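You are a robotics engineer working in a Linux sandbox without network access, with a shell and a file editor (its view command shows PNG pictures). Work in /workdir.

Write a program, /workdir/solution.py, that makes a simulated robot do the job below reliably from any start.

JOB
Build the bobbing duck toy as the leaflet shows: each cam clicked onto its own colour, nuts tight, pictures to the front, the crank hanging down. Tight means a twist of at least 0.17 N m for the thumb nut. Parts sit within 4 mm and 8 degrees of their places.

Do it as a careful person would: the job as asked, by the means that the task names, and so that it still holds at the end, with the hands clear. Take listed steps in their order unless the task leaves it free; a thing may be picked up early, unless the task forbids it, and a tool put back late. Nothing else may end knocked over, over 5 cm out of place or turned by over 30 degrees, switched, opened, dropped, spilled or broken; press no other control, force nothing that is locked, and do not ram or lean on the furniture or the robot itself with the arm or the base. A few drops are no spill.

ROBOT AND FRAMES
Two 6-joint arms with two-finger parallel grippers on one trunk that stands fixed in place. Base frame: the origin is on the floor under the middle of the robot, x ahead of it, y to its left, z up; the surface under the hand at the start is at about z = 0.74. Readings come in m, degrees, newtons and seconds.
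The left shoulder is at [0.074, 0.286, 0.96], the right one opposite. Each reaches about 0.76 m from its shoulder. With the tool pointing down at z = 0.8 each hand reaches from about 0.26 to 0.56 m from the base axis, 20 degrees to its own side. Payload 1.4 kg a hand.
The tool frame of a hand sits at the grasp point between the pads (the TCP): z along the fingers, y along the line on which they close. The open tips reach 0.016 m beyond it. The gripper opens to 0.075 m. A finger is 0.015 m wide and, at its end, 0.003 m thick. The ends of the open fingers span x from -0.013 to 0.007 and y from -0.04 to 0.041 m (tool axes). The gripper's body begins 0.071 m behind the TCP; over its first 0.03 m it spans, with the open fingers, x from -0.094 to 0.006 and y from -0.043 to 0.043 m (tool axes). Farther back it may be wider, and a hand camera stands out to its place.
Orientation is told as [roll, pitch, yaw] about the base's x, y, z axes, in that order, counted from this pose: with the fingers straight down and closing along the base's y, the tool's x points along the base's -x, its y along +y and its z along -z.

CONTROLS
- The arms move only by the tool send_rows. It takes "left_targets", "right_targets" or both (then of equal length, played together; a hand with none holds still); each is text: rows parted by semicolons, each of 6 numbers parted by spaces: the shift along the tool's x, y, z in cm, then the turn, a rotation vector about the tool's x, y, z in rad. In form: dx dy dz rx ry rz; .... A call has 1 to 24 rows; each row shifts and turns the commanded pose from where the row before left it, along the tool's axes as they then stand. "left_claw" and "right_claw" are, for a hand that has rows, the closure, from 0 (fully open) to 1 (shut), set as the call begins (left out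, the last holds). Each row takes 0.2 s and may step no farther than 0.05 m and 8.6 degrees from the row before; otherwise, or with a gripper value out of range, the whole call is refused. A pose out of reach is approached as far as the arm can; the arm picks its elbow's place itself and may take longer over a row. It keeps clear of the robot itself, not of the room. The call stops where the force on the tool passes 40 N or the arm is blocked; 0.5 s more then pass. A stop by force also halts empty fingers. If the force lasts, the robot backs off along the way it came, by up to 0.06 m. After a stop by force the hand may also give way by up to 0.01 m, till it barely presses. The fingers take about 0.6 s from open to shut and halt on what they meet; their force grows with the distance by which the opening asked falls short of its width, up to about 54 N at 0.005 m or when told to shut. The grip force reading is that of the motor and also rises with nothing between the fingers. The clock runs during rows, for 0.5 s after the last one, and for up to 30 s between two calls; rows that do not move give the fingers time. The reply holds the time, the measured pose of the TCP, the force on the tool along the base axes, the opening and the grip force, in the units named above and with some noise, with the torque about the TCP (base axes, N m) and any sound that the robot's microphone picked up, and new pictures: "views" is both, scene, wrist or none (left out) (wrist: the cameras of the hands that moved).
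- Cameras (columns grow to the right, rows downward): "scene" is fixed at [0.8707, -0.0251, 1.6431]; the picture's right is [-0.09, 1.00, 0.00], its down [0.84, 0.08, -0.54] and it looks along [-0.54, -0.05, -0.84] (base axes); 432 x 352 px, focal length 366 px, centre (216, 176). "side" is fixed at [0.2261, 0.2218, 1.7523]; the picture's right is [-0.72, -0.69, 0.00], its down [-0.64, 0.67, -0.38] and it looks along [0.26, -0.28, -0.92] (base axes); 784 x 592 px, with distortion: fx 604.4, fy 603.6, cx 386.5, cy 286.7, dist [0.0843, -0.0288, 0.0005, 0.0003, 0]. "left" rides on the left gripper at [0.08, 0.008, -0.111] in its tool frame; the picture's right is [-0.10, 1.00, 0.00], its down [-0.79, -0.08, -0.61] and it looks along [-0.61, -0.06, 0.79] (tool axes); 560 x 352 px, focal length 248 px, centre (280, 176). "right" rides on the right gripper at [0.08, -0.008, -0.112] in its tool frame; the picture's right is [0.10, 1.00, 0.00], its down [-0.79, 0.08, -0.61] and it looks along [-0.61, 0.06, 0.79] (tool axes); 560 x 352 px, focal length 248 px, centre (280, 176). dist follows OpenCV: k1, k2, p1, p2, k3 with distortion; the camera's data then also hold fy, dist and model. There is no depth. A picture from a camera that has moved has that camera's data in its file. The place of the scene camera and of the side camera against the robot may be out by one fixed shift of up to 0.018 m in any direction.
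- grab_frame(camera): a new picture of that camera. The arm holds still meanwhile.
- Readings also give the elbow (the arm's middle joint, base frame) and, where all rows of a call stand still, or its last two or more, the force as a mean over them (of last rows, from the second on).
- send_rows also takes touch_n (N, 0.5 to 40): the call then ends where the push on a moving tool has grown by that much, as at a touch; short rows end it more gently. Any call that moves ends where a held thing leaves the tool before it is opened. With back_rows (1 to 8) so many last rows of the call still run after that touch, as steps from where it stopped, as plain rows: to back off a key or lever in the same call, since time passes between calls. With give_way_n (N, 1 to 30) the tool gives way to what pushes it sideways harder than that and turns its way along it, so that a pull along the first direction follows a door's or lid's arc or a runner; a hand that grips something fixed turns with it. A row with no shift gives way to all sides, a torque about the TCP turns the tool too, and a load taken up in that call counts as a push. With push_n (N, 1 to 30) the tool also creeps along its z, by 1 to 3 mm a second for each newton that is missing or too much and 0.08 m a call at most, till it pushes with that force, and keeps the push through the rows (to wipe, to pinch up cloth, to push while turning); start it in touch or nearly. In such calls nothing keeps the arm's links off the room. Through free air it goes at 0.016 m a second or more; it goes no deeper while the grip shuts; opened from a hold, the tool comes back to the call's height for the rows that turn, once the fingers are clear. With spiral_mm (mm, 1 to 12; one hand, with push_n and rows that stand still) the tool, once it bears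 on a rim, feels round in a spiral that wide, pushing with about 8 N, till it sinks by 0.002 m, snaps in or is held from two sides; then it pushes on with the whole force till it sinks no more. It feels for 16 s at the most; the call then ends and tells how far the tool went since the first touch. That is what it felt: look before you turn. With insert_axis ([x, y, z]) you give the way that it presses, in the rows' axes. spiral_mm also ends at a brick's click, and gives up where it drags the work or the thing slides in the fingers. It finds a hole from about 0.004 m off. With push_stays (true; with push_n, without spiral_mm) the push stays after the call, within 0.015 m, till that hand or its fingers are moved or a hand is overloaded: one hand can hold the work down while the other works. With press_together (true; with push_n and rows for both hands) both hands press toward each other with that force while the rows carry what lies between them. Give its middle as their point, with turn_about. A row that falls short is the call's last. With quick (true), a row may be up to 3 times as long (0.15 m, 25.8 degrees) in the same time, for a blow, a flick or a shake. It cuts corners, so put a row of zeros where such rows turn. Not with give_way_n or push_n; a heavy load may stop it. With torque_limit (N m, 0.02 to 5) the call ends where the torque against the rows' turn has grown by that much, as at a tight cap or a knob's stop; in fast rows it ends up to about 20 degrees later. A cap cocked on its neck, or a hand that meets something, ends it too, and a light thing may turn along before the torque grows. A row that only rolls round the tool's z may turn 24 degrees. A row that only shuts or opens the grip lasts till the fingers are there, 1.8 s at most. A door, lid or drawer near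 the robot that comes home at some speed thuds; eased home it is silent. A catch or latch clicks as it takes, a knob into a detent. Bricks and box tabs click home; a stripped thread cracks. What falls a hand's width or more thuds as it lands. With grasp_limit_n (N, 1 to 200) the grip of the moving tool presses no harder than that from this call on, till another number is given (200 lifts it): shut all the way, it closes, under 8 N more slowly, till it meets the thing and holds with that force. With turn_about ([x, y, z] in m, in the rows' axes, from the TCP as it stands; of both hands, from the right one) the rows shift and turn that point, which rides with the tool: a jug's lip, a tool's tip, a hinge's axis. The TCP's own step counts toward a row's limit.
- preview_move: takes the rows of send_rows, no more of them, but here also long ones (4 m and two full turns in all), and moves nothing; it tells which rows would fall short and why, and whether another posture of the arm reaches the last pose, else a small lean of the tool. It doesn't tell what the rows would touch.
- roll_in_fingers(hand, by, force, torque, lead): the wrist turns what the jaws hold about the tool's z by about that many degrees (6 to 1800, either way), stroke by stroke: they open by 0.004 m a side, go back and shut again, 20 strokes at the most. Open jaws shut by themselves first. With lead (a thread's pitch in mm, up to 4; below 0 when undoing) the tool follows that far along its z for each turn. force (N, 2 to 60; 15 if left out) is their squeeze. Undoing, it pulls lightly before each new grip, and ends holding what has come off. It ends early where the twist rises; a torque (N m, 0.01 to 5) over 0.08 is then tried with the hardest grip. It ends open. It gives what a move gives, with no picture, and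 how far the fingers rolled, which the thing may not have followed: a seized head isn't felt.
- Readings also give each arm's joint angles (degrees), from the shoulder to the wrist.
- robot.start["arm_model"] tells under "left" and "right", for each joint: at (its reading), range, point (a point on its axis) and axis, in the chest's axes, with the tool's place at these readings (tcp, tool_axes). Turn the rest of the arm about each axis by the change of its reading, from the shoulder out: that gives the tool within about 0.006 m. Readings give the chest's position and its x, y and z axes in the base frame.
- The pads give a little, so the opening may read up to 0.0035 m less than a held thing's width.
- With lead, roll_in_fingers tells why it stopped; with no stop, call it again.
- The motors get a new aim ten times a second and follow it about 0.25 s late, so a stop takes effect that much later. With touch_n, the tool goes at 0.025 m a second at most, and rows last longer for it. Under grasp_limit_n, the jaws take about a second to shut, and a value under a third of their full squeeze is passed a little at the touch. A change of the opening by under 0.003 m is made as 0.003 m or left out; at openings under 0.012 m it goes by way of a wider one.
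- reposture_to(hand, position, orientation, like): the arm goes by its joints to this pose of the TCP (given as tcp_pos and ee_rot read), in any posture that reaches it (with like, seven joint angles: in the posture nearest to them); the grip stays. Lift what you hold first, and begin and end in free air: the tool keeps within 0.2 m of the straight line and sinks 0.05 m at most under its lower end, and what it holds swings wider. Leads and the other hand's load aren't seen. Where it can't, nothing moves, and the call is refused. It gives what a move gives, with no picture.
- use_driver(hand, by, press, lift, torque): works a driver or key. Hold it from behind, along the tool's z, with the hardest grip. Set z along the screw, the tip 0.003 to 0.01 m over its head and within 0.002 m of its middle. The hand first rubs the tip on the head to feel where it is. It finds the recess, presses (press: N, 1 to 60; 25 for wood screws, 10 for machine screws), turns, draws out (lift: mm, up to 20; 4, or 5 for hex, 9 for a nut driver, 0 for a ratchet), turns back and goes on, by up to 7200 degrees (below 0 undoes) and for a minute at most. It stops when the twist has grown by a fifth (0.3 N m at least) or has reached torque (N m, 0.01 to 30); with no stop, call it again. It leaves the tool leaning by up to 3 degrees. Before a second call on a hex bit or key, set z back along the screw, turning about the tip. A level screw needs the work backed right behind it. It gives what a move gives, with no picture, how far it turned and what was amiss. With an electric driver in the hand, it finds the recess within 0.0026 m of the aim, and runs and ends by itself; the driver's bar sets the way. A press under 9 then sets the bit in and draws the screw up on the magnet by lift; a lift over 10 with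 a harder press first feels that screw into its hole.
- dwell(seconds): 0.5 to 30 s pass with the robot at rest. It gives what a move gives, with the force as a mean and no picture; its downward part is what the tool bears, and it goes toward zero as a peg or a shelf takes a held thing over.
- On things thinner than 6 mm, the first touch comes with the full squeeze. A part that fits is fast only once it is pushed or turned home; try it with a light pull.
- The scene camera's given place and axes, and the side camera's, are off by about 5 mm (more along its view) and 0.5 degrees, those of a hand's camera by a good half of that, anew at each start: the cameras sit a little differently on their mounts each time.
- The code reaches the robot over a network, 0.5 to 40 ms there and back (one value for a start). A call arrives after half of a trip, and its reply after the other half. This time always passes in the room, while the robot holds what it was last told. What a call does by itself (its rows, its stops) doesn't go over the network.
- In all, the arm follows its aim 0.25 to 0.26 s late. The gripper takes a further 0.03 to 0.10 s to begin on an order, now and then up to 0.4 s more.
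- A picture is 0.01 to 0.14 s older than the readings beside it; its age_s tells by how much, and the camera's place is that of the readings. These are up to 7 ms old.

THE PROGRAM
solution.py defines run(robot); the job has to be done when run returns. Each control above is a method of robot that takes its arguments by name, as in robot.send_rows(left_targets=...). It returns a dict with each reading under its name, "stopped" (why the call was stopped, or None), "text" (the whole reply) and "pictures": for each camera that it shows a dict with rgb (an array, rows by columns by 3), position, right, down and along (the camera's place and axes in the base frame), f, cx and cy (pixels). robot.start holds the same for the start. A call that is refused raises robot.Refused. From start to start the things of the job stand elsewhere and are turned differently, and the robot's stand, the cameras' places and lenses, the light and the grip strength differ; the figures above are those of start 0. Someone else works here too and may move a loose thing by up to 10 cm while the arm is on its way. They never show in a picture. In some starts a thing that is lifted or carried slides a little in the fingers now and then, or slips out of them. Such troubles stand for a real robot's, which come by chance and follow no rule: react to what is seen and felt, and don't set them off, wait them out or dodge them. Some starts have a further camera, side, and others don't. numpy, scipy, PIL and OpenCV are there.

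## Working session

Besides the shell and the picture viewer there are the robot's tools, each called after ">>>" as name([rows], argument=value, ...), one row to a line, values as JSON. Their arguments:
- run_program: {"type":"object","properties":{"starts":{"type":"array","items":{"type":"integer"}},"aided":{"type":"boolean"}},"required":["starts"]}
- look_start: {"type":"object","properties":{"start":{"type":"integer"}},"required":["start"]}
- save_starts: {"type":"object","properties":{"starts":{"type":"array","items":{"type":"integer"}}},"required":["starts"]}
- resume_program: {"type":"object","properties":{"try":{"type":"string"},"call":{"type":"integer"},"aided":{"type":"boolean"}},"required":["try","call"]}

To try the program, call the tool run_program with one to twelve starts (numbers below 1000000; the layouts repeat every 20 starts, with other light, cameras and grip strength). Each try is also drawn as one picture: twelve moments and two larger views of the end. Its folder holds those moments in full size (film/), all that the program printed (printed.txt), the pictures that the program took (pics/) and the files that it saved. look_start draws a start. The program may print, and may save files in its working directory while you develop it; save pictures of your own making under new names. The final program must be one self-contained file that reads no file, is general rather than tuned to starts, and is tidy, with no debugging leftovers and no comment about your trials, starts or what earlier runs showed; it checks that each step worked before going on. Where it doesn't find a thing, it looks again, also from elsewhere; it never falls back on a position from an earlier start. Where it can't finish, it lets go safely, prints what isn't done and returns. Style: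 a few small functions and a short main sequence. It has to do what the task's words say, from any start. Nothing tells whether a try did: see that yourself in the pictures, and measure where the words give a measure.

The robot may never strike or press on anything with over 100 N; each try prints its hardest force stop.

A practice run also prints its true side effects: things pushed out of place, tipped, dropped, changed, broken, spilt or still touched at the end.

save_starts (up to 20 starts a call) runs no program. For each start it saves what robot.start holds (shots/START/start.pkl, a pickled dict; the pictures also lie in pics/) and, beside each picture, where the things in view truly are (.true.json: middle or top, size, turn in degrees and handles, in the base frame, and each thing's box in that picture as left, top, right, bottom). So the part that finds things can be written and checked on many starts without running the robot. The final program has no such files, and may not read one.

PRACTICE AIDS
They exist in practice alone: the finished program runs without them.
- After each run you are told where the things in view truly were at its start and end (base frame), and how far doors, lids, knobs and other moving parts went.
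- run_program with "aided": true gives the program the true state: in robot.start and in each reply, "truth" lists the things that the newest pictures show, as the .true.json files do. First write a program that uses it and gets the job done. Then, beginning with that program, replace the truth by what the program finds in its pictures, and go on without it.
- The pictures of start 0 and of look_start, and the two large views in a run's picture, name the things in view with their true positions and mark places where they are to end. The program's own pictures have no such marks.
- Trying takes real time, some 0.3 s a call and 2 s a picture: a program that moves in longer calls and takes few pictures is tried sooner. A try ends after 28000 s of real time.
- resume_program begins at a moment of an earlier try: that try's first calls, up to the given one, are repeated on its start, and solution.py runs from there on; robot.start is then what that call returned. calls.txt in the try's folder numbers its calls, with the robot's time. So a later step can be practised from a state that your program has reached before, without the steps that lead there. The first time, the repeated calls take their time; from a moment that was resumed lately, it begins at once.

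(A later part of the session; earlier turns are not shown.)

```bash
cd /workdir && cat src/35_search.py src/65_plans.py src/75_fastening.py
```

```text
# -------------------------------------------------------------------- search

TABLE_X, TABLE_Y = (-215, 215), (-500, 500)


def tint(rgb):
    """Redness, brightness and blueness."""
    red, green, blue = np.moveaxis(np.asarray(rgb, np.float32), -1, 0)
    level = (red + green + blue) / 3 + 30
    return np.stack([(red - green) / level, 0.2 * np.log(level), 0.75 * (blue - (red + green) / 2) / level], axis=-1)


@functools.lru_cache(maxsize=None)
def shades(*paints):
    """The tints that paints show from shadow to glare."""
    return cKDTree([tint(np.minimum(np.multiply(PAINTS[paint], light) + glare, 255)) for paint in paints
                    for light in np.geomspace(0.35 if paint in ("mat", "table") else 0.12, 2, 30)
                    for glare in ((0, 30, 60, 100, 150) if paint == "brass" else (0, 20))])


def colouring(shape):
    return shades(*sorted(set(shape.paints) - {"hole"}))


def photo_tints(drawing):
    """The tint of each pixel, less the colour cast that the mat shows."""
    tints = tint(cv2.GaussianBlur(drawing.photo.rgb, None, 0.8))
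    mat = (drawing.paints == "mat")[drawing.face]
    return tints - (np.median(tints[mat], axis=0) - tint(PAINTS["mat"])) * (1, 0, 1) if mat.sum() > 3000 else tints


def likeness(drawing, body):
    """The share of a body's pixels that have one of its paints."""
    inside = cv2.erode(drawing.mask(body.name).astype(np.uint8), np.ones((3, 3))) > 0
    return (colouring(body.shape).query(photo_tints(drawing)[inside])[0] < 0.14).sum() / (inside.sum() + 1)


def unexplained(drawing, shape, wanted):
    """The wanted pixels that the drawing does not explain, and those of them that have one of a shape's paints."""
    tints, odd = photo_tints(drawing), np.zeros((HEIGHT, WIDTH))
    for paint in set(drawing.paints):
        mask = (drawing.paints == paint)[drawing.face] & wanted
        odd[mask] = shades(paint).query(tints[mask])[0]
    mask = cv2.morphologyEx((odd > 0.11).astype(np.uint8), cv2.MORPH_OPEN, np.ones((4, 4))) > 0
    own = np.zeros_like(mask)
    own[mask] = colouring(shape).query(tints[mask])[0] < 0.11
    return mask, own


@functools.lru_cache(maxsize=None)
def resting_poses(shape):
    """The ways in which a shape can lie on a level top, with its middle over the origin."""
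    poses, points = [], cloud_of(shape)
    for rotation in [np.eye(3), turn(X, 180)] + [turn(axis, sign * 90) for axis in (X, Y) for sign in (1, -1)]:
        turned = points @ rotation.T
        middle, lowest = turned.mean(0), turned[:, 2].min()
        feet = turned[turned[:, 2] < lowest + 0.005 * np.linalg.norm(np.ptp(points, axis=0)), :2] - middle[:2]
        if min(feet.max(0).min(), -feet.min(0).max()) > 0.11 * (middle[2] - lowest):
            poses.append(pose(-np.r_[middle[:2], lowest], rotation))
    return poses


def settled(shape, place):
    """The pose in which a shape comes to rest when it is let go on the mat."""
    rest = max(resting_poses(shape), key=lambda rest: rest[2, :3] @ place[2, :3])
    swing = Rotation.align_vectors([Z], [place[:3, :3] @ rest[2, :3]])[0].as_matrix()
    middle = cloud_of(shape).mean(0)
    return pose((*apply(place, middle)[:2], apply(rest, middle)[2]), swing @ place[:3, :3]) @ pose(-middle)


def silhouette(photo, shape, place, scale):
    """The shape's outline in a scaled photo, as a small picture with a border, and where its corner lies."""
    pixels = photo.project(apply(place, shape.corners)).clip(-WIDTH, 2 * WIDTH) * scale
    corner = np.floor(pixels.min(0)).astype(int) - 3
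    picture = np.zeros(np.ceil(pixels.max(0) - corner + 4).astype(int)[::-1], np.uint8)
    spots = np.round((pixels - corner) * 16).astype(np.int32)
    for loops in shape.loops:
        cv2.fillPoly(picture, [spots[loop] for loop in loops], 1, shift=4)
    return picture, corner


def match_blob(drawing, shape, evidence, blob, level):
    """Scores and poses in which a shape, resting at a level, would cover a blob best."""
    photo, size = drawing.photo, np.linalg.norm(np.ptp(shape.corners, axis=0))
    left, top, width, height = blob
    centre = np.array([left + width / 2, top + height / 2])
    scale = min(1.0, 45 * np.linalg.norm(photo.on_level(centre, level) - photo.pose[:3, 3]) / (size * photo.focal))
    border = 160
    small = np.pad(cv2.resize(evidence, None, fx=scale, fy=scale, interpolation=cv2.INTER_AREA), border)
    reach = int(min(max(width, height) * scale / 2 + 4, 40))
    matches = []
    for rest, yaw in itertools.product(resting_poses(shape), range(0, 360, 10)):
        middle = level + apply(rest, shape.corners)[:, 2].max() / 2
        place = pose((*photo.on_level(centre, middle)[:2], level), turn(Z, yaw)) @ rest
        picture, corner = silhouette(photo, shape, place, scale)
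        template = (1.4 * picture - 0.4 * cv2.dilate(picture, np.ones((5, 5)))).astype(np.float32)
        u, v = (corner + border - reach).clip(0)
        window = small[v:v + len(picture) + 2 * reach, u:u + picture.shape[1] + 2 * reach]
        if min(np.subtract(window.shape, picture.shape)) >= 0:
            _, score, _, spot = cv2.minMaxLoc(cv2.matchTemplate(window, template, cv2.TM_CCORR))
            shift = photo.on_level(centre + (np.add(spot, (u, v)) - border - corner) / scale, middle) - photo.on_level(centre, middle)
            matches.append((score / scale ** 2, shifted(place, shift)))
    return sorted(matches, key=lambda match: -match[0])


def sightings(drawing, shape):
    """For each patch of the shape's colours that the drawing does not explain: the likeliest poses."""
    photo = drawing.photo
    hidden = cv2.dilate((drawing.paints == "finger")[drawing.face].astype(np.uint8), np.ones((9, 9))) > 0
    mask, own = unexplained(drawing, shape, ~hidden)
    evidence = np.where(hidden, 0, 1.6 * mask + 0.4 * own - 1).astype(np.float32)
    near_own = cv2.dilate(cv2.morphologyEx(own.astype(np.uint8), cv2.MORPH_OPEN, np.ones((3, 3))), np.ones((9, 9)))
    _, _, boxes, centres = cv2.connectedComponentsWithStats(near_own * mask)
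    smallest = np.prod(np.sort(np.ptp(shape.corners, axis=0))[:2])
    for box, centre in sorted(zip(boxes[1:], centres[1:]), key=lambda pair: -pair[0][4]):
        nearness = drawing.nearness[int(centre[1]), int(centre[0])]
        ground = apply(photo.pose, photo.rays(centre) / nearness) if nearness > 0 else photo.on_level(centre, TABLE_TOP)
        distance = apply(inverse(photo.pose), ground)[2]
        on_table = TABLE_X[0] < ground[0] < TABLE_X[1] and TABLE_Y[0] < ground[1] < TABLE_Y[1] and distance > 0
        if on_table and box[4] * (distance / photo.focal) ** 2 > 0.35 * smallest:
            matches = []
            for level in {round(ground[2]), 0} if ground[2] > 1 else {round(ground[2])}:
                matches += match_blob(drawing, shape, evidence, box[:4], level)
            yield distinct(shape, sorted(matches, key=lambda match: -match[0]))


def distinct(shape, matches, count=4):
    """The best few poses that differ in where they put the shape's surface."""
    kept, trees = [], []
    for score, place in matches[:40]:
        points = apply(place, cloud_of(shape))
        if score > 0.6 * matches[0][0] > 0 and len(kept) < count and all(tree.query(points)[0].max() > 4 for tree in trees):
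            kept.append((score, place))
            trees.append(cKDTree(points))
    return kept
# --------------------------------------------------------------------- plans

PARTING = 5.0
ANGLES = range(0, 360, 5)
LEANS = (0, 1, -1, 2, -2)
SLACKS = (0, 1, 2.5)


def opening_for(width):
    return min(width + 14, 66)


class Place:
    """Where a part is to be put: a pose that rides on a body, and how far the part slides in there."""

    def __init__(self, body, offset, depth, merit=1.0):
        self.body, self.offset, self.depth, self.merit = body, offset, depth, merit

    def pose(self, height=0.0, aside=(0, 0)):
        return self.body.pose @ pose((*aside, height)) @ self.offset

    def height(self, part):
        return (inverse(self.body.pose) @ part.pose)[2, 3] - self.offset[2, 3]


def goals(part):
    """Where a part is let go: cards before the toy are only set in, leaning away from it, and nuts on their thread."""
    if part.kind in ("bulrush", "frog"):
        return [Place(part.parent, part.goal @ pose(height * Z) @ tilted(-TAB * Z, -lean), TAB - height, merit)
                for height, lean, merit in ((6, 3, 1.0), (8, 7, 0.8), (10, 10, 0.5))]
    short = THREAD * (part.kind == "nut")
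    return [Place(part.parent, shifted(home, short * Z), part.depth - short) for home in part.homes()]


class Plan:
    """One move of a part: the hand, its pose on the part, how wide it shuts and opens, the place, and if that is the goal."""

    def __init__(self, hand, grasp, width, opening, place, last):
        self.hand, self.grasp, self.width, self.opening, self.place, self.last = hand, grasp, width, opening, place, last


def rings(part, grips):
    """For each grip and either way round: a grasp to turn about its closing line, width, opening, cost and merit."""
    for (rank, (point, closing, width)), sign in itertools.product(enumerate(grips + part.makeshift), (1, -1)):
        across = sign * np.array(closing, float)
        along = (across * across[2] - Z) / np.linalg.norm(across * across[2] - Z)
        pads = pose(point, np.c_[np.cross(across, along), across, along])
        x, y, z = apply(inverse(pads), cloud_of(part.shape)).T
        opening = opening_for(max(width, 2 * np.abs(y[np.hypot(x, z) < 25]).max()))
        yield pads @ pose(-PAD), width, opening, 2 * min(rank, 3) * (part.kind != "nut"), 1 if rank < len(grips) else 0.3


class Planner:
    """Rates all the ways in which either hand can hold a part, and finds a way for it to its goal."""

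    def __init__(self, bench, part, grips=None):
        self.bench, self.part, self.holder, self.slack = bench, part, bench.holder(part), 0
        self.surroundings = bench.relief(part, bench.mat)
        grasps = [(grasp @ tilted(PAD, angle) @ pose(-shallow * Z), width, opening, cost + 1.5 * shallow, merit)
                  for grasp, width, opening, cost, merit in rings(part, grips or part.grips)
                  for shallow in (0, 3.5) for angle in ANGLES]
        if self.holder:
            width = self.holder.held_width + 1
            merit = min(grasps, key=lambda grasp: abs(grasp[1] - width))[-1]
            grasps[:0] = [(self.holder.grasp @ tilted(PAD, angle), width, opening_for(width), 0, merit) for angle in ANGLES]
        self.grasps, self.widths, self.openings, self.costs, self.merits = (np.array(column) for column in zip(*grasps))

    def rate(self, place, openings, rise, least_room=1, most_lean=63):
        """For each hand and grasp, how much reach and room there is with the part in a pose: from nought to one."""
        tools = place @ self.grasps
        leeway = np.min([[hand.leeway(shifted(tools, lift * Z)) for hand in self.bench.hands] for lift in (0, rise)], axis=0)
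        lean = np.degrees(np.arccos(-tools[:, 2, 2].clip(-1, 1)))
        possible = (leeway > -self.slack) & (lean < most_lean)
        room, least_room = np.zeros(possible.shape), max(least_room - self.slack, 0)
        for i in np.flatnonzero(possible.any(0)):
            points = gripper_cloud(round(openings[i]))
            room[:, i] = self.surroundings.clearance(apply(tools[i], points))
            if room[0, i] >= least_room and (self.bench.calibration.kit @ tools[i])[0, 3] < SHELF_FRONT + 200:
                possible[:, i] &= [hand.allowed(tools[i], points, self.slack) for hand in self.bench.hands]
        rating = 20 + leeway.clip(-3, 8) + 7.5 * np.sqrt(room.clip(0, 5) / 5) + 0.15 * room - 0.06 * lean - self.costs
        return rating / 38 * self.merits * (possible & (room >= least_room))

    def rate_taking(self, place, least_room=1):
        return self.rate(place, self.openings, 25, least_room)

    def rate_putting(self, place):
        if not place.depth:
            return self.rate(place.pose(), self.widths + PARTING, 8, 3)
        rating = self.rate(place.pose(), self.widths + PARTING, place.depth + 8, most_lean=35 if self.part.kind == "cam" else 63)
        for tilt in (-20, -10, 10) if self.part.kind == "cam" else ():
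            entering = place.body.pose @ pose(rotation=turn(Y, tilt)) @ pose((place.depth - 10) * Z) @ place.offset
            rating *= np.where(self.rate(entering, self.widths, 15) > 0, 1, 0.6)
        return rating * place.merit * (self.merits == 1)

    def rate_dropping(self, place):
        """As for putting, but a stout part may also be let go leaning a little: ratings for each of its leans."""
        ratings = self.rate_putting(place).reshape(2, -1, len(ANGLES))
        leans = LEANS if self.part.kind in ("cam", "duck") else LEANS[:1]
        return np.array([np.roll(ratings, -steps, 2).reshape(2, -1) * 0.7 ** abs(steps) for steps in leans])

    def leaning(self, place, hand, i):
        """A place on the mat, leaning as far as a grasp needs it to."""
        level = i - i % len(ANGLES) + (i + LEANS[self.rate_dropping(place)[:, hand, i].argmax()]) % len(ANGLES)
        offset = place.offset @ self.grasps[level] @ inverse(self.grasps[i])
        return Place(place.body, shifted(offset, -apply(offset, self.part.shape.corners)[:, 2].min() * Z), 0)

    def mat_stops(self):
        """The places on the mat where the part could be put down: upright, or as it lies."""
        rests = resting_poses(self.part.shape)
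        likest = {np.argmax([rest[2, :3] @ up for rest in rests]) for up in (Z, self.part.pose[2, :3])}
        for spot, rest, yaw in itertools.product(self.surroundings.free_spots(), likest, range(0, 360, 30)):
            place = Place(self.bench.mat, pose((*spot, 0), turn(Z, yaw)) @ rests[rest], 0)
            if self.surroundings.clearance(apply(place.pose(), cloud_of(self.part.shape)) * (1, 1, 0) + 14 * Z) >= ROOMY:
                yield place

    def stops(self):
        """Where the part could be taken anew: a cheek in the other one's slot; what came in a rack on the mat only if need be."""
        twins = [twin for twin in self.bench.parts if twin.kind == self.part.kind == "cheek" and twin is not self.part]
        places = [place for twin in twins if not twin.mounted for place in goals(twin)]
        places += self.mat_stops() if self.part.rack is None or self.slack == SLACKS[-1] else []
        return [(place, self.rate_taking(place.pose(), 3), self.rate_dropping(place).max(0)) for place in places]

    def first_move(self):
        """The first move of the shortest way to the goal, if there is one."""
        if self.holder:
            start = np.zeros((2, len(self.grasps)))
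            start[self.bench.hands.index(self.holder), 0] = 1
        else:
            start = self.rate_taking(self.part.pose)
        ends, stops = [(place, self.rate_putting(place)) for place in goals(self.part)], None
        for count in range(4):
            if count:
                stops = stops or self.stops()
                onward = np.max([rating for _, rating in ends], axis=0)
                ends = [(place, putting * (taking * onward).max()) for place, taking, putting in stops] or ends
            ratings = np.array([start * rating for _, rating in ends])
            if ratings.max() > 0:
                end, hand, i = np.unravel_index(ratings.argmax(), ratings.shape)
                place = ends[end][0] if ends[end][0].depth else self.leaning(ends[end][0], hand, i)
                return Plan(self.bench.hands[hand], self.grasps[i], self.widths[i], self.openings[i], place, count == 0)
        return None

    def plan(self):
        """Makes do with ever less room and reach until there is a way."""
        for self.slack in SLACKS:
            if plan := self.first_move():
                return plan
        raise Trouble(f"no way was found to carry the {self.part.name}")
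# ----------------------------------------------------------------- fastening

SNUG, TIGHT = 0.2, 0.34
FREE_RUN = 360 * (THREAD - 1)
HANDLE = (0, -135, -22)


def snap_on(bench, hand, place):
    """Turns the crank down by the held cam, and presses the cam until it clicks."""
    cam = hand.held
    bench.turn_shaft(place.body, 0)
    hand.line(place.pose(min(place.height(cam), 0)) @ hand.grasp, 3)
    for force in (14, 19, 24, 29, 34):
        if "snap" not in hand.heard:
            press(hand, place, force)
    if "snap" not in hand.heard:
        hand.line(place.pose(place.depth + 6) @ hand.grasp, 3)
        if place.height(cam) > 3:
            raise Trouble(f"the {cam.name} did not click")
    hand.grasp = inverse(place.pose()) @ hand.tool()


def straighten(bench, hand, place):
    """Stands a rod upright and square in its hole by the duck that sits on it."""
    bench.centre(place.body)
    hand.line(place.pose(place.height(hand.held) - 1) @ hand.grasp, 2)


def on_thread(bench, nut):
    return bench.base.pose @ nut.goal @ pose(max(THREAD - nut.turned / 360, 0) * Z)


def on_nut(bench, nut, heading):
    """The hand's pose on a nut: it leans so that the wrist stays over the stud."""
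    return on_thread(bench, nut) @ pose(11 * Z, turn(Z, heading) @ turn(Y, -15) @ POINTING_DOWN) @ pose(-PAD)


def sweep(bench, hand, nut):
    """A long clockwise run of headings through which a hand can turn a nut, from one pair of flats to another."""
    for leeway in (5, 3, 1):
        runs = itertools.groupby(range(270, -270, -5), lambda heading: hand.leeway(on_nut(bench, nut, heading)) > leeway)
        longest = max((list(headings) for reached, headings in runs if reached), key=len, default=[0])
        if len(longest) > 24:
            break
    return longest[:(len(longest) - 1) // 6 * 6 + 1]


def stroke(bench, hand, nut, headings):
    """Turns the gripped nut, in ever shorter steps as it comes down; true once it is tight."""
    stiff = 0
    while headings:
        count = 1 if stiff else 3 if nut.turned > FREE_RUN else 14
        steps, headings = headings[:count], headings[count:]
        nut.turned += 5 * len(steps)
        hand.follow([hand.joints_at(on_nut(bench, nut, heading)) for heading in steps], 7 if count > 3 else 14)
        stiff = (stiff + 1) * (hand.twist > SNUG)
        if hand.twist > TIGHT + 0.06 * (stiff < 2) or stiff > 6:
            return True
    return False


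def tighten(bench, nut):
    """Runs a nut down its stud, stroke by stroke, until it is tight. Bearing down keeps the base from turning."""
    hand = max(bench.hands, key=lambda hand: len(sweep(bench, hand, nut)) * (2 + SIDE[hand.side] * np.sign(nut.goal[1, 3])))
    first, *headings = sweep(bench, hand, nut)
    if not headings:
        raise Trouble(f"the {nut.name} is out of reach")
    hand.set_opening(opening_for(NUT_WIDTH))
    approach(bench, hand, lambda: on_nut(bench, nut, first), lambda view: None, 5)
    for _ in range(round(1.5 * 360 * THREAD / 5 / len(headings))):
        close_in(hand, on_nut(bench, nut, first))
        hand.set_opening(0)
        gripped = abs(hand.width - NUT_WIDTH) < 4
        nut.tight = gripped and stroke(bench, hand, nut, headings)
        nut.pose = on_thread(bench, nut)
        hand.relax()
        hand.set_opening(opening_for(NUT_WIDTH))
        if nut.tight or not gripped:
            break
        hand.follow([hand.joints_at(on_nut(bench, nut, heading)) for heading in [first, *headings][-4::-3]], quick=True)
        bench.look(hand)
    hand.line(bench.way_out(hand, hand.tool(), bench.relief()), 6)
    if not nut.tight:
        raise Trouble(f"the {nut.name} is not tight")


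def crank_angle(bench, shaft):
    """How far the crank is from hanging straight down, as seen from beside the toy."""
    for view in views(bench, [apply(shaft.pose, HANDLE)], (70, 40, 100, 0), (25, 10, 40), (10, 0, 90)):
        if view.shows([shaft], 30):
            bench.find_shaft(view, shaft)
            return bench.shaft_angle(shaft)
    raise Trouble("the crank is not in sight")


def set_crank(bench, shaft, angle):
    """Shuts the fingers slowly on the crank's handle, where it is to be."""
    def hanging():
        return pose(shaft.pose[:3, 3], bench.base.pose[:3, :3] @ turn(Y, angle))

    planner = Planner(bench, shaft, [(HANDLE, X, 30)])
    for planner.slack in SLACKS:
        ratings = planner.rate_taking(hanging())
        if ratings.max() > 0:
            break
    else:
        raise Trouble("the crank is out of reach")
    side, i = np.unravel_index(ratings.argmax(), ratings.shape)
    hand, grasp = bench.hands[side], planner.grasps[i]
    hand.set_opening(planner.openings[i])
    approach(bench, hand, lambda: hanging() @ grasp, lambda view: None, 5)
    hand.line(hanging() @ grasp, 3)
    hand.settle(hanging() @ grasp, within=0.6)
    for opening in (30, 21, 13):
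        hand.set_opening(opening)
    bench.turn_shaft(shaft, 0)
    let_go(bench, hand)


def hang_crank(bench, shaft, within):
    """Sets the crank until it hangs down within some degrees, allowing each time for what it fell short by."""
    angle, aim = crank_angle(bench, shaft), 0
    for _ in range(4):
        if abs(angle) > within:
            set_crank(bench, shaft, aim)
            angle = crank_angle(bench, shaft)
            aim = np.clip(aim - 0.7 * angle, -8, 8)
    if abs(angle) > 7:
        raise Trouble("the crank does not hang straight down")
```

```bash
cd /workdir && cat src/45_hand.py src/50_planning.py; cat dev/hooks.py; cat dev/t40.py
```

```text
# --------------------------------------------------------------------- hands

FRICTION_BAND = np.radians([0.3, 0.62, 0.36, 0.24, 0.26, 0.24])
BACKLASH = np.radians([0.1, 0, 0, 0, 0.03, 0])
FLEX = np.array([0.05, 0.05, 0.05, 0.09, 0.09, 0.09])
STIFFNESS = 1000 * np.array([80, 80, 80, 10, 10, 10])
MOST_SAG = np.radians([0.15, 0.4, 0.35, 0.3, 0.25, 0.6])
STILL = np.radians(0.02)
JOINT_ERRORS = np.radians([0.4, 0.4, 0.5, 2.5, 1.5, 2.5])
SHOULDER_PLAY = np.radians([0, 1.2, 0, 0, 0, 0])


class Trouble(Exception):
    """A step did not work out."""


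class Calibration:
    """A Kalman filter for the errors of both arms' joint readings, for how each arm stands, and for where the kit lies.

    An arm stands so that its errors cancel where the tool is held straight ahead of the shoulder.
    """

    def __init__(self):
        self.kit = pose((400, 0, MAT_HEIGHT))
        self.spots = {side: pose((430, 300 * SIDE[side], 1000)) for side in SIDE}
        self.columns = {"left": np.arange(12), "right": np.arange(12, 24)}
        self.offsets, self.footings, spreads = {}, {}, []
        for side, spot in self.spots.items():
            jacobian = forward(side, joints_for(side, spot @ pose(rotation=POINTING_DOWN)))[1]
            tie = -np.r_[jacobian[:3], np.outer(Y, SHOULDER_PLAY > 0)]
            self.offsets[side], self.footings[side] = SHOULDER_PLAY, nudged(spot, tie @ SHOULDER_PLAY)
            root = np.r_[np.eye(6), tie] * JOINT_ERRORS
            spreads.append(root @ root.T + block_diag(np.zeros((6, 6)), covariance(1, 0.2)))
        self.spread = block_diag(*spreads, np.diag(np.square([40, 40, 2, np.radians(3)])))

    def frame(self, side):
        """The base frame as an arm has it, in the kit frame."""
        return inverse(self.kit) @ self.footings[side] @ inverse(self.spots[side])

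    def tool(self, side, joints):
        return self.frame(side) @ forward(side, joints + self.offsets[side])[0]

    def joints(self, side, tool):
        return joints_for(side, inverse(self.frame(side)) @ tool) - self.offsets[side]

    def slopes(self, side, joints):
        """How the tool's pose, in its own axes, changes with each of the unknowns."""
        place, jacobian = forward(side, joints + self.offsets[side])
        slopes = np.zeros((6, len(self.spread)))
        slopes[:, self.columns[side]] = np.c_[np.kron(np.eye(2), place[:3, :3].T) @ jacobian, lever(inverse(place) @ self.spots[side])]
        slopes[:, -4:] = -lever(inverse(self.frame(side) @ place))[:, [0, 1, 2, 5]]
        return slopes

    def tool_spread(self, side, joints):
        slopes = self.slopes(side, joints)
        return slopes @ self.spread @ slopes.T

    def moved(self, side, change):
        columns = self.columns[side][:6]
        self.spread[columns, columns] += np.radians(0.13) ** 2 * min(np.linalg.norm(change), 1) + np.radians(0.015) ** 2

    def update(self, side, joints, tool, doubt):
        spread = self.tool_spread(side, joints)
        gain = self.spread @ self.slopes(side, joints).T @ inverse(spread)
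        step = gain @ difference(self.tool(side, joints), tool)
        self.spread = self.spread - gain @ (spread - doubt) @ gain.T
        self.kit = nudged(self.kit, np.r_[step[-4:-1], 0, 0, step[-1]])
        for name, columns in self.columns.items():
            self.offsets[name] = self.offsets[name] + step[columns[:6]]
            self.footings[name] = nudged(self.footings[name], step[columns[6:]])
        self.offsets[side] = self.offsets[side] + self.joints(side, tool) - joints


def between(start, end, count):
    """Poses at even steps along the straight way from one pose to another."""
    step = difference(start, end)
    return [nudged(start, step * part) for part in np.arange(1, count + 1) / count]


class Hand:
    """One arm: it moves its tool through the kit frame, allowing for the friction of its joints."""

    def __init__(self, robot, side, calibration):
        self.robot, self.side, self.calibration = robot, side, calibration
        self.sag = np.zeros(6)
        self.held, self.grasp, self.first_grasp, self.held_width = None, None, None, 0.0
        self.heard, self.twist = "", 0.0
        self.joints = read_joints(side, robot.start)
        self.read(robot.start)
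        picture = robot.start["pictures"][side]
        axes = Rotation.from_matrix(np.c_[picture["right"], picture["down"], picture["along"]]).as_matrix()
        self.mount = inverse(forward(side, self.joints)[0]) @ pose(np.multiply(picture["position"], 1000), axes)
        self.mount_spread = covariance(2.5, 0.2)
        self.take_up_command()

    def read(self, reply, aim=None):
        motors = read_joints(self.side, reply)
        if aim is not None:
            strain = aim - self.sag - motors
            motors = motors - FLEX * (strain - strain.clip(-FRICTION_BAND, FRICTION_BAND))
        joints = np.clip(self.joints, motors - BACKLASH, motors + BACKLASH)
        self.calibration.moved(self.side, joints - self.joints)
        self.joints, self.width = joints, 1000 * reply[f"{self.side}_gripper_width"]
        self.reply = reply
        self.heard += "".join(line for line in reply["text"].splitlines() if line.startswith("heard"))
        if self.held:
            self.held.pose = self.tool() @ inverse(self.grasp)

    def tool(self):
        return self.calibration.tool(self.side, self.joints)

    def joints_at(self, tool):
        return self.calibration.joints(self.side, tool)

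    def leeway(self, tool):
        """The degrees left to the nearest limit, of the joints as they read or as they truly stand."""
        joints = self.joints_at(tool)
        return np.minimum(joint_leeway(joints), joint_leeway(joints + self.calibration.offsets[self.side]) + 2)

    def allowed(self, tool, points, slack=0):
        """Whether the robot, going by its own readings, sees points of the hand clear of its stand."""
        x, _, z = apply(forward(self.side, self.joints_at(tool) + self.sag)[0], points).T
        return not ((x < SHELF_FRONT + 11 - 3 * slack) & (z < SHELF_TOP + 3)).any()

    def take_up_command(self):
        """Sets the commanded pose to the one that holds the arm where it is."""
        self.aim = self.joints + self.sag
        self.command = forward(self.side, self.aim)[0]
        angles = Rotation.from_matrix(self.command[:3, :3] @ POINTING_DOWN).as_euler("xyz", degrees=True)
        self.read(self.robot.reposture_to(hand=self.side, position=list(self.command[:3, 3] / 1000), orientation=list(angles)))

    def send(self, aims, **options):
        """Plays joint aims as rows; false if the robot stopped on the way."""
        length = 3 if options.get("quick") else 1
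        aims = [part for a, b in zip([self.aim, *aims], aims)
                for part in np.linspace(a, b, int(row_share(self.side, a, b) / length) + 2)[1:]]
        for first in range(0, len(aims), 24):
            rows, command = rows_text(self.command, [forward(self.side, aim)[0] for aim in aims[first:first + 24]])
            reply = self.robot.send_rows(**{f"{self.side}_targets": rows}, **options)
            self.twist = reply[f"{self.side}_wrist_torque"][2]
            if reply["stopped"] or "out of reach" in reply["text"]:
                self.read(reply)
                self.take_up_command()
                self.check_hold()
                return False
            self.aim, self.command = aims[:first + 24][-1], command
            self.read(reply, self.aim)
            self.check_hold()
        return True

    def check_hold(self):
        if self.held and self.width < 0.25 * self.held_width:
            part, self.held = self.held, None
            part.lose()
            raise Trouble(f"the {part.name} slipped out of the fingers")

    def lead(self, change, share=1.0):
        """How far ahead of the joints the aim has to be to keep them moving that way."""
        return self.sag + share * FRICTION_BAND * np.sign(change) * (np.abs(change) > STILL)

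    def follow(self, path, weight=0.0, **options):
        """Moves through joint angles, bearing down with some newtons."""
        changes = np.diff([self.joints, *path], axis=0)
        aims = [(self.joints, self.lead(changes[0], 0.6))] if len(path) > 1 else []
        aims += [(joints, self.lead(change)) for joints, change in zip(path, changes)]
        return self.send([joints + lead + self.strain(joints, -weight * Z, PAD) for joints, lead in aims], **options)

    def line(self, target, step=15.0, **options):
        shift, angle = np.linalg.norm(difference(self.tool(), target).reshape(2, 3), axis=1)
        count = int(max(shift / step, np.degrees(angle) / min(step, 6))) + 1
        return self.follow([self.joints_at(tool) for tool in between(self.tool(), target, count)], **options)

    def miss(self, target, tip):
        """How far the tool is from a target: at a point that it carries, and in degrees."""
        tool = self.tool()
        return apply(target, tip) - apply(tool, tip), np.degrees(rotvec(target[:3, :3] @ tool[:3, :3].T))

    def strain(self, joints, force, tip):
        """How far the aim has to lie beyond the joints for a point to push with a force."""
        place, jacobian = forward(self.side, joints + self.calibration.offsets[self.side])
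        slopes = jacobian[:3] + np.cross(jacobian[3:].T, place[:3, :3] @ tip).T
        return slopes.T @ self.calibration.kit[:3, :3] @ force * (1 + FLEX) / STIFFNESS

    def push(self, target, force, tip, **options):
        """Aims at a target, and so far beyond it that a point would push there with a force."""
        aim = self.joints_at(target) + self.sag + self.strain(self.joints, force, tip)
        return self.send(list(np.linspace(self.aim, aim, 4)[1:]), **options)

    def relax(self):
        self.send([self.joints + self.sag])

    def settle(self, target, tip=PAD, within=0.9, tries=6):
        """Closes in on a target in free air, and learns meanwhile how far the arm sags."""
        for _ in range(tries):
            shift, angles = self.miss(target, tip)
            if np.linalg.norm(shift * (1, 1, 0.5)) < within and np.linalg.norm(angles) < 0.6 * within:
                return True
            before, wanted = self.joints, self.joints_at(target)
            change = (wanted - before) * (np.abs(wanted - before) > 0.3 * FRICTION_BAND)
            self.follow([before + change])
            short = (before + change - self.joints).clip(-FRICTION_BAND, FRICTION_BAND) * (change != 0)
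            self.sag = (self.sag + 0.35 * short).clip(-MOST_SAG, MOST_SAG)
        return False

    def cloud(self):
        """Points all over the gripper and what it holds."""
        points = gripper_cloud(round(self.width))
        return np.r_[points, apply(inverse(self.grasp), cloud_of(self.held.shape))] if self.held else points

    def set_opening(self, opening, **options):
        self.send([self.joints + self.sag] * 3, **{f"{self.side}_claw": float(np.clip(1 - opening / FULL_OPENING, 0, 1))}, **options)

    def hold(self, part, planned):
        """Notes how a part sits between the shut fingers: as it was seen, but squared up and centred by the pads."""
        step = difference(planned @ pose(PAD), inverse(part.pose) @ self.tool() @ pose(PAD)) * (1, 0, 1, 0, 1, 0)
        self.held, self.grasp = part, nudged(planned @ pose(PAD), step) @ pose(-PAD)
        self.first_grasp, self.held_width = self.grasp, self.width

    def bodies(self):
        tool = self.tool()
        fingers = [Body(f"finger {self.side} {sign}", shape, tool @ pose(sign * self.width / 2 * Y)) for sign, shape in FINGERS.items()]
        return [Body(f"palm {self.side}", PALM, tool), *fingers]
# ------------------------------------------------------------------ planning

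MAP_CORNER, MAP_SIZE = np.array([-400, -600]), (800, 1200)
MARGINS = (0, 1, 2, 3, 5, 7, 10, 14)
ROOMY = MARGINS[-1]
WAYS_OUT = [Z] + [turn(Z, heading) @ turn(Y, lean) @ Z for lean in (25, 50) for heading in range(0, 360, 45)]


@functools.lru_cache(maxsize=None)
def gripper_cloud(opening):
    fingers = [cloud_of(FINGERS[side]) + side * opening / 2 * Y for side in FINGERS]
    return np.concatenate(fingers + [PALM.cloud(7), WRIST.cloud(9)])


def upward_faces(bodies):
    """The faces that look up, from the lowest to the highest: height, outline on the map and paint."""
    faces = []
    for body in bodies:
        corners = apply(body.pose, body.shape.corners)
        for i in np.flatnonzero(body.shape.normals @ body.pose[2, :3] > 0.05):
            loop = corners[body.shape.loops[i][0]]
            outline = np.round((loop[:, :2] - MAP_CORNER)[:, ::-1] * 16).astype(np.int32)
            faces.append((loop[:, 2].max(), outline, body.shape.paints[i]))
    return sorted(faces, key=lambda face: face[0])


class Relief:
    """The height of whatever stands on the table, to keep a hand that comes from above clear of it."""

    def __init__(self, bodies):
        heights = np.full(MAP_SIZE, TABLE_TOP, np.float32)
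        for height, outline, _ in upward_faces(bodies):
            cv2.fillPoly(heights, [outline], float(height), shift=4)
        self.layers = {margin: cv2.dilate(heights, cv2.getStructuringElement(cv2.MORPH_ELLIPSE, (2 * margin + 1,) * 2))
                       + margin for margin in MARGINS}

    def free_spots(self):
        """The middles of the widest free patches of the mat."""
        x, y = np.indices(MAP_SIZE) + MAP_CORNER[:, None, None]
        room = cv2.distanceTransform((self.layers[0] <= 0).astype(np.uint8), cv2.DIST_L2, 5)
        room *= (MAT_X[0] + 35 < x) & (x < MAT_X[1] - 35) & (MAT_Y[0] + 35 < y) & (y < MAT_Y[1] - 35)
        for _ in range(8):
            widest = room.argmax()
            yield x.flat[widest], y.flat[widest]
            room *= np.hypot(x - x.flat[widest], y - y.flat[widest]) > 80

    def cells(self, points):
        return np.ravel_multi_index(np.round(points[:, :2] - MAP_CORNER).astype(int).T, MAP_SIZE, mode="clip")

    def shortfall(self, points, margin):
        """How much higher the points would have to be to keep that margin."""
        return (self.layers[margin].take(self.cells(points)) - points[:, 2]).max()

    def clearance(self, points):
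        if points[:, 2].min() < 0.6:
            return -1
        cells = self.cells(points)
        return max(itertools.takewhile(lambda margin: (self.layers[margin].take(cells) <= points[:, 2]).all(), MARGINS), default=-1)
# ---- development harness (not part of the final program)
import sys, os, time, pickle, traceback
np.set_printoptions(precision=2, suppress=True, linewidth=200)
_LOG = None; _N = [0]; _T0 = time.time(); _BENCH = [None]; _CALLS = [0]; _NOW = [0.0]
def log(*a):
    print('[%d %.0f]' % (_CALLS[0], _NOW[0]), *a, file=_LOG, flush=True)
def p6(m): return '(%.1f %.1f %.1f | %.1f %.1f %.1f)' % (*m[:3, 3], *np.degrees(rotvec(m)))
def d6(a, b):
    r = b[:3, :3] @ a[:3, :3].T
    return '(%.1f %.1f %.1f | %.1f %.1f %.1f)' % (*(b[:3, 3] - a[:3, 3]), *np.degrees(rotvec(r)))
def _save(view):
    d = view.record; d.update(after={b.name: b.pose for b in view.bodies if b.pose is not None and not b.name.startswith(('finger', 'palm'))}, camera_after=view.photo.pose)
    os.makedirs('look', exist_ok=True); pickle.dump(d, open('look/%03d.pkl' % d['n'], 'wb'))
_orient = Bench.orient
def _logged_orient(self, hand, photo, lost=False):
    before = hand.tool(); base = self.base.pose; t = time.process_time(); _N[0] += 1; n = _N[0]
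    record = dict(n=n, f=photo.focal, call=_CALLS[0], kit=self.calibration.kit, rgb=photo.rgb.astype(np.uint8), camera=photo.pose, side=hand.side, width=hand.width, mount=hand.mount, joints=hand.joints,
                  poses={b.name: b.pose for b in self.bodies()}, held=hand.held and hand.held.name, grasp=hand.first_grasp, spread=self.calibration.tool_spread(hand.side, hand.joints), mounted=[p.name for p in self.mounted()], subjects=[])
    try: view = _orient(self, hand, photo, lost)
    except Trouble:
        os.makedirs('look', exist_ok=True); pickle.dump(dict(record, after=record['poses'], camera_after=photo.pose), open('look/%03d.pkl' % n, 'wb')); log('LOOK', n, 'BAD'); raise
    view.record = record; _save(view); moved = np.abs(difference(base, self.base.pose) * (1, 1, 1, 57, 57, 57)).max() > 0.5
    log('LOOK', n, hand.side[0], d6(before, hand.tool()), ' '.join('%.2f/%d' % (view.found[b].sum() / max(1, len(view.found[b])), len(view.found[b])) for b in (self.mat, self.racks, self.base) if b in view.found), 'base' + d6(base, self.base.pose) if moved else '', '%.1fs' % (time.process_time() - t) if time.process_time() - t > 1 else '')
    return view
Bench.orient = _logged_orient
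_vfit = View.fit
def _logged_vfit(self, guesses, watched, least, tries=1):
    b = watched[0]; before = b.pose; ok = _vfit(self, guesses, watched, least, tries)
    if hasattr(self, 'record'):
        if not _QUIET[0]: log('   fit', b.name, 'ok' if ok else 'NO', '%.2f/%d' % (self.share(b), len(self.found[b])), d6(before, b.pose), 's%.0f' % guesses[0].surprise())
        self.record['subjects'].append((b.name,)); _save(self)
    return ok
View.fit = _logged_vfit
_QUIET = [False]; _search = Bench.search
def _logged_search(self, view, part, least=0):
    _QUIET[0] = True; t = time.process_time(); ok = _search(self, view, part, least); _QUIET[0] = False; _save(view)
    log('   search', part.name, p6(part.pose) if ok else 'none', 'least %.2f' % least, '%.1fs' % (time.process_time() - t)); return ok
Bench.search = _logged_search
_REC = []
_send = Hand.send
def _logged_send(self, aims, **options):
    before = self.joints; ok = _send(self, aims, **options); r = self.reply; s = self.side
    _REC.append(dict(call=_CALLS[0], side=s, aims=np.array(aims), before=before, joints=self.joints, force=r[s + '_ft_force'], mean=r.get(s + '_mean force'), torque=r[s + '_wrist_torque'], width=self.width, grip=r[s + '_finger_force'], ok=ok, held=self.held and self.held.name, tool=self.tool(), options=options))
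    return ok
Hand.send = _logged_send
def snap(name, hand, bench=None):
    hand.send([hand.aim], views='wrist'); p = hand.reply['pictures'][hand.side]
    pickle.dump(dict(picture=p, camera=hand.tool() @ hand.mount, tool=hand.tool(), width=hand.width, grasp=hand.grasp), open(name + '.pkl', 'wb')); cv2.imwrite(name + '.png', p['rgb'][..., ::-1])
class _Robot:
    def __init__(self, robot): self._r = robot; self.start = robot.start
    def __getattr__(self, name):
        f = getattr(self._r, name)
        if not callable(f) or isinstance(f, type): return f
        def call(*a, **k):
            r = f(*a, **k); _CALLS[0] += 1; _NOW[0] = r.get('time', _NOW[0])
            if 'out of reach' in r.get('text', ''): log('SHORT', [l for l in r['text'].split('\n') if 'out of reach' in l])
            if r.get('stopped'): log('STOPPED', name, r['stopped'])
            extra = [l for l in r.get('text', '').split('\n') if any(w in l.lower() for w in ('sound', 'heard', 'click', 'thud', 'crack'))]
            if extra: log('SOUND', extra)
            return r
        return call
def checkpoint(bench, tag):
    robots = [h.robot for h in bench.hands]; replies = [h.reply for h in bench.hands]
    for h in bench.hands: h.robot = None; h.reply = {k: v for k, v in h.reply.items() if k != 'pictures'}
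    state = dict(cal=bench.calibration.__dict__, hands=[{k: (v.name if isinstance(v, Body) else v) for k, v in h.__dict__.items() if k != 'calibration'} for h in bench.hands],
                 bodies={b.name: {k: v for k, v in b.__dict__.items() if k not in ('shape', 'parent', 'goal', 'grips', 'depth', 'symmetries', 'rack', 'makeshift')} for b in [bench.base] + bench.parts}, calls=_CALLS[0], n=_N[0])
    os.makedirs('ck', exist_ok=True); pickle.dump(state, open('ck/%d.pkl' % _CALLS[0], 'wb'))
    for h, r, y in zip(bench.hands, robots, replies): h.robot = r; h.reply = y
    log('CHECKPOINT', tag, 'call', _CALLS[0])
def restore(robot, path):
    state = pickle.load(open(path, 'rb')); init = Hand.__init__
    Hand.__init__ = lambda self, robot, side, calibration: setattr(self, 'calibration', calibration)
    bench = Bench(robot); Hand.__init__ = init
    bench.calibration.__dict__.update(state['cal']); named = {b.name: b for b in [bench.base] + bench.parts}
    for name, d in state['bodies'].items():
        d = dict(d); d.pop('goal', None); named[name].__dict__.update(d)
    for h, d in zip(bench.hands, state['hands']):
        h.heard = ''; h.__dict__.update(d); h.robot = robot; h.held = named.get(h.held)
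    _CALLS[0] = state['calls']; _N[0] = state['n']
    return bench
def part(bench, name): return next(p for p in bench.parts if p.name == name)
_main = globals().get('run')
def run(robot):
    global _LOG
    _LOG = open('log.txt', 'w')
    try: (globals().get('experiment') or _main)(_Robot(robot))
    except Exception:
        log(traceback.format_exc()); print(traceback.format_exc()[-160:])
    pickle.dump(_REC, open('sends.pkl', 'wb'))
    log('END real %.0f cpu %.0f' % (time.time() - _T0, time.process_time()))
def _where(hand, place):
    P = inverse(place.pose()) @ hand.held.pose; return p6(P)
def _wrap(name, before=None, after=None):
    f = globals()[name]
    def g(*a, **k):
        if before: log(name, before(*a, **k))
        r = f(*a, **k)
        if after: log(name, '->', after(r, *a, **k))
        return r
    globals()[name] = g
_wrap('take', lambda b, p, pl: '%s %s w%.0f lean %.0f leeway %.0f' % (p.name, pl.hand.side, pl.width, np.degrees(np.arccos(-(p.pose @ pl.grasp)[2, 2].clip(-1, 1))), pl.hand.leeway(p.pose @ pl.grasp)),
      lambda r, b, p, pl: 'width %.1f/%.1f grasp off %s' % (pl.hand.held_width, pl.hand.width, p6(inverse(pl.grasp) @ pl.hand.grasp)))
_wrap('slide_in', lambda h, pl, aside: '%s from %s' % (np.round(aside, 1), _where(h, pl)), lambda r, h, pl, aside: '%s %s' % (r, _where(h, pl)))
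_press = press
def press(hand, place, force, *a):
    before = _where(hand, place); r = _press(hand, place, force, *a); log('   press', force, a, before, '->', _where(hand, place), hand.reply[hand.side + '_ft_force']); return r
_find_turn = Bench.find_turn
def _logged_find_turn(self, view, shaft):
    a = _find_turn(self, view, shaft); log('   turn %.1f' % a); return a
Bench.find_turn = _logged_find_turn
_wrap('hook_on', lambda b, h, seat, pl, aside: '%s tilt %.0f from %s' % (np.round(aside, 1), np.degrees(rotvec(inverse(pl.body.pose) @ seat.body.pose)[1]), _where(h, seat)), lambda r, b, h, seat, pl, aside: '%s %s' % (r, _where(h, pl if r else seat)))
_carry = carry
def carry(bench, p):
    _BENCH[0] = bench
    checkpoint(bench, 'carry ' + p.name)
    try: _carry(bench, p)
    except Trouble as t: log('TROUBLE', t); raise
    except Exception: log('ERROR', traceback.format_exc()); raise
    log('DONE' if p.mounted else 'NOT HOME', p.name, 'lost' if p.pose is None else p6(inverse(bench.base.pose @ p.goal) @ p.pose))
_stroke = stroke
def stroke(b, h, nut, headings):
    n = len(_REC); r = _stroke(b, h, nut, headings)
    log('stroke', h.side[0], r, 'turned', nut.turned, 'w %.1f' % h.width, ' '.join('%.2f' % x['torque'][2] for x in _REC[n:])); return r
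_tighten = tighten
def tighten(bench, p):
    checkpoint(bench, 'tighten ' + p.name)
    try: _tighten(bench, p)
    except Trouble as t: log('TROUBLE', t); raise
    except Exception: log('ERROR', traceback.format_exc()); raise
_wrap('set_crank', lambda b, s, a: '%.1f' % a)
_wrap('hang_crank', lambda b, s, w: '', lambda r, b, s, w: 'angle %.1f base %s' % (b.shaft_angle(s), p6(b.base.pose)))
_wrap('put', lambda b, h, pl: '%s -> %s %s' % (h.held.name, pl.body.name, p6(pl.offset)))
def print(*a, **k):
    import builtins
    if 'file' in k: return builtins.print(*a, **k)
    log('PRINT', *a)
    if not str(a[0]).startswith('Trying'): builtins.print(*a)
from lk import *
# finger offsets (tool frame) seen in looks with a held part
def fingers(d):
    ph,B=world(d); v=View(ph,list(B.values())); out=[]
    for k in ('finger 1','finger -1'):
        before=B[k].pose; g=Guess(B[k],covariance((.7,.7,.3),.05))
        ok=v.fit([g],[B[k]],.3); out.append('%s %.2f/%d'%(difference(before,B[k].pose)[:3].round(1),v.share(B[k]),len(v.found[B[k]])))
    return out
if __name__=='__main__':
  for run in sys.argv[1:]:
    print(run)
    for f in sorted(glob.glob(rdir(run)+'/look/*.pkl')):
        d=pickle.load(open(f,'rb'))
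        if d['n']<4 or d['side']=='left' and (d['n']>128 or d['held'] and d['held'].split()[-1] in CARDS): print(d['n'],d['side'][0],d['held'],'w%.1f'%d['width'],*fingers(d))
```

```bash
cd /workdir && cat dev/lk.py | head -60; cat dev/ed.py; cat build.py; cat src/10_geometry.py | sed -n 1,60p
```

```text
"""lk.py RUN N [x0 y0 x1 y1 scale] : zoom of a look with the fitted model's edge points"""
from lib import *; from view import *; import glob
G=load(); globals().update(G)
np.set_printoptions(precision=2,suppress=True,linewidth=200)
def rdir(run):
    r,_,s=str(run).partition(':'); return sorted(glob.glob('/workdir/runs/%03d_start%s'%(int(r),s or '*')))[0]
def rd(run,n): return pickle.load(open(rdir(run)+'/look/%03d.pkl'%n,'rb'))
def world(d,key='after'):
    base=Body('base',base_shape()); B={p.name:p for p in kit_parts(base)}
    B['mat']=Body('mat',Shape().box(np.mean(MAT_X),0,np.ptp(MAT_X),np.ptp(MAT_Y),-3,0,'mat')); B['racks']=Body('racks',racks_shape()); B['base']=base
    for k,b in B.items(): b.pose=d[key].get(k)
    B={k:b for k,b in B.items() if b.pose is not None}
    ph=Photo(dict(rgb=d['rgb'],f=d.get('f',248.),cx=280,cy=176),d['camera_after' if key=='after' else 'camera']); tool=ph.pose@inverse(d['mount'])
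    B['palm']=Body('palm',PALM,tool)
    for s,sh in FINGERS.items(): B['finger %d'%s]=Body('finger %d'%s,sh,tool@pose(s*d['width']/2*Y))
    return ph,B
def show(ph,B,box,s,names=None,gamma=1,dots=True):
    im=zoom(ph.rgb,*box,s,0,gamma)
    if dots:
        D=Drawing(ph,list(B.values()))
        for k,b in B.items():
            if names and k not in names or k in('mat','palm'): continue
            e=Edges(D,b,3,2.5)
            if len(e.points):
                for p,ok in zip(e.pixels,e.found()): cv2.circle(im,tuple(int(v) for v in np.round(((p+.5-box[:2])*s-.5)*8)),8,(255,0,255) if ok else (0,0,255),-1,cv2.LINE_AA,3)
    return im
def box_of(ph,body,pad=12):
    p=ph.project(apply(body.pose,body.shape.corners)); lo=np.maximum(p.min(0)-pad,0); hi=np.minimum(p.max(0)+pad,(560,352)); return tuple(int(v) for v in (*lo,*hi))
if __name__=='__main__':
    ims=[]
    for a in sys.argv[2].split(','):
        d=rd(sys.argv[1],int(a)); ph,B=world(d)
        if len(sys.argv)>5: box=tuple(map(int,sys.argv[3:7])); s=float(sys.argv[7])
        else: box=box_of(ph,B[sys.argv[3] if len(sys.argv)>3 else d['subjects'][0][0]],16); s=min(500/(box[2]-box[0]),500/(box[3]-box[1]))
        ims+=[show(ph,B,box,s)] if ',' in sys.argv[2] else [show(ph,B,box,s,dots=False),show(ph,B,box,s)]
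    cv2.imwrite('/workdir/tmp/a.png',grid(ims,min(len(ims),3)))
def sub(p,a,b,n=1):
    p='/workdir/'+p; s=open(p).read(); assert s.count(a)>=1,(p,a); assert n!=1 or s.count(a)==1,(p,a,s.count(a)); open(p,'w').write(s.replace(a,b))
def cut(p,a,b,new):
    p='/workdir/'+p; s=open(p).read(); i=s.index(a); j=s.index(b,i) if b else len(s); open(p,'w').write(s[:i]+new+s[j:])
"""build.py [dev [experiment.py]] -> solution.py"""
import glob,sys
text='\n\n'.join(open(f).read().strip('\n')+'\n' for f in sorted(glob.glob('/workdir/src/*.py')))
if len(sys.argv)>1:
    text+='\n\n'+open('/workdir/dev/hooks.py').read()
    if len(sys.argv)>2 and 'do(' in open(sys.argv[2]).read(): text+='\n\n'+open('/workdir/dev/do.py').read()
    if len(sys.argv)>2: text+='\n\n'+open(sys.argv[2]).read()
compile(text,'solution.py','exec')
open('/workdir/solution.py','w').write(text)
print(len(text.split('\n')),'lines')
# ------------------------------------------------------------------ geometry

X, Y, Z = np.eye(3)
inverse = np.linalg.inv


def pose(position=(0, 0, 0), rotation=np.eye(3)):
    matrix = np.eye(4)
    matrix[:3, :3], matrix[:3, 3] = rotation, position
    return matrix


def turn(axis, degrees):
    return Rotation.from_rotvec(np.multiply(axis, np.radians(degrees))).as_matrix()


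def rotvec(rotation):
    return Rotation.from_matrix(rotation[:3, :3]).as_rotvec()


def apply(matrix, points):
    return np.asarray(points, float) @ matrix[:3, :3].T + matrix[:3, 3]


def nudged(matrix, step):
    """The pose after a shift and a turn (six numbers) along its own axes."""
    return matrix @ pose(step[:3], Rotation.from_rotvec(step[3:]).as_matrix())


def difference(start, end):
    """The six numbers that nudge one pose into another."""
    relative = inverse(start) @ end
    return np.r_[relative[:3, 3], rotvec(relative)]


def shifted(matrix, shift):
    return pose(shift) @ matrix


def tilted(point, degrees):
    return pose(point, turn(Y, degrees)) @ pose(np.negative(point))


def rectangle(u, v, width, height):
    return [(u + a * width / 2, v + b * height / 2) for a, b in ((-1, -1), (1, -1), (1, 1), (-1, 1))]


def arc(u, v, radii, first, last, count):
    angles = np.radians(np.linspace(first, last, count))
    return [tuple(point) for point in np.c_[np.cos(angles), np.sin(angles)] * radii + (u, v)]


def circle(u, v, radius, sides=20):
    return arc(u, v, radius, 0, 360, sides + 1)[:-1]


def mirrored(half):
    """An outline from its half with positive first coordinates."""
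    return list(half) + [(-u, v) for u, v in half[::-1] if u > 1e-6]
```

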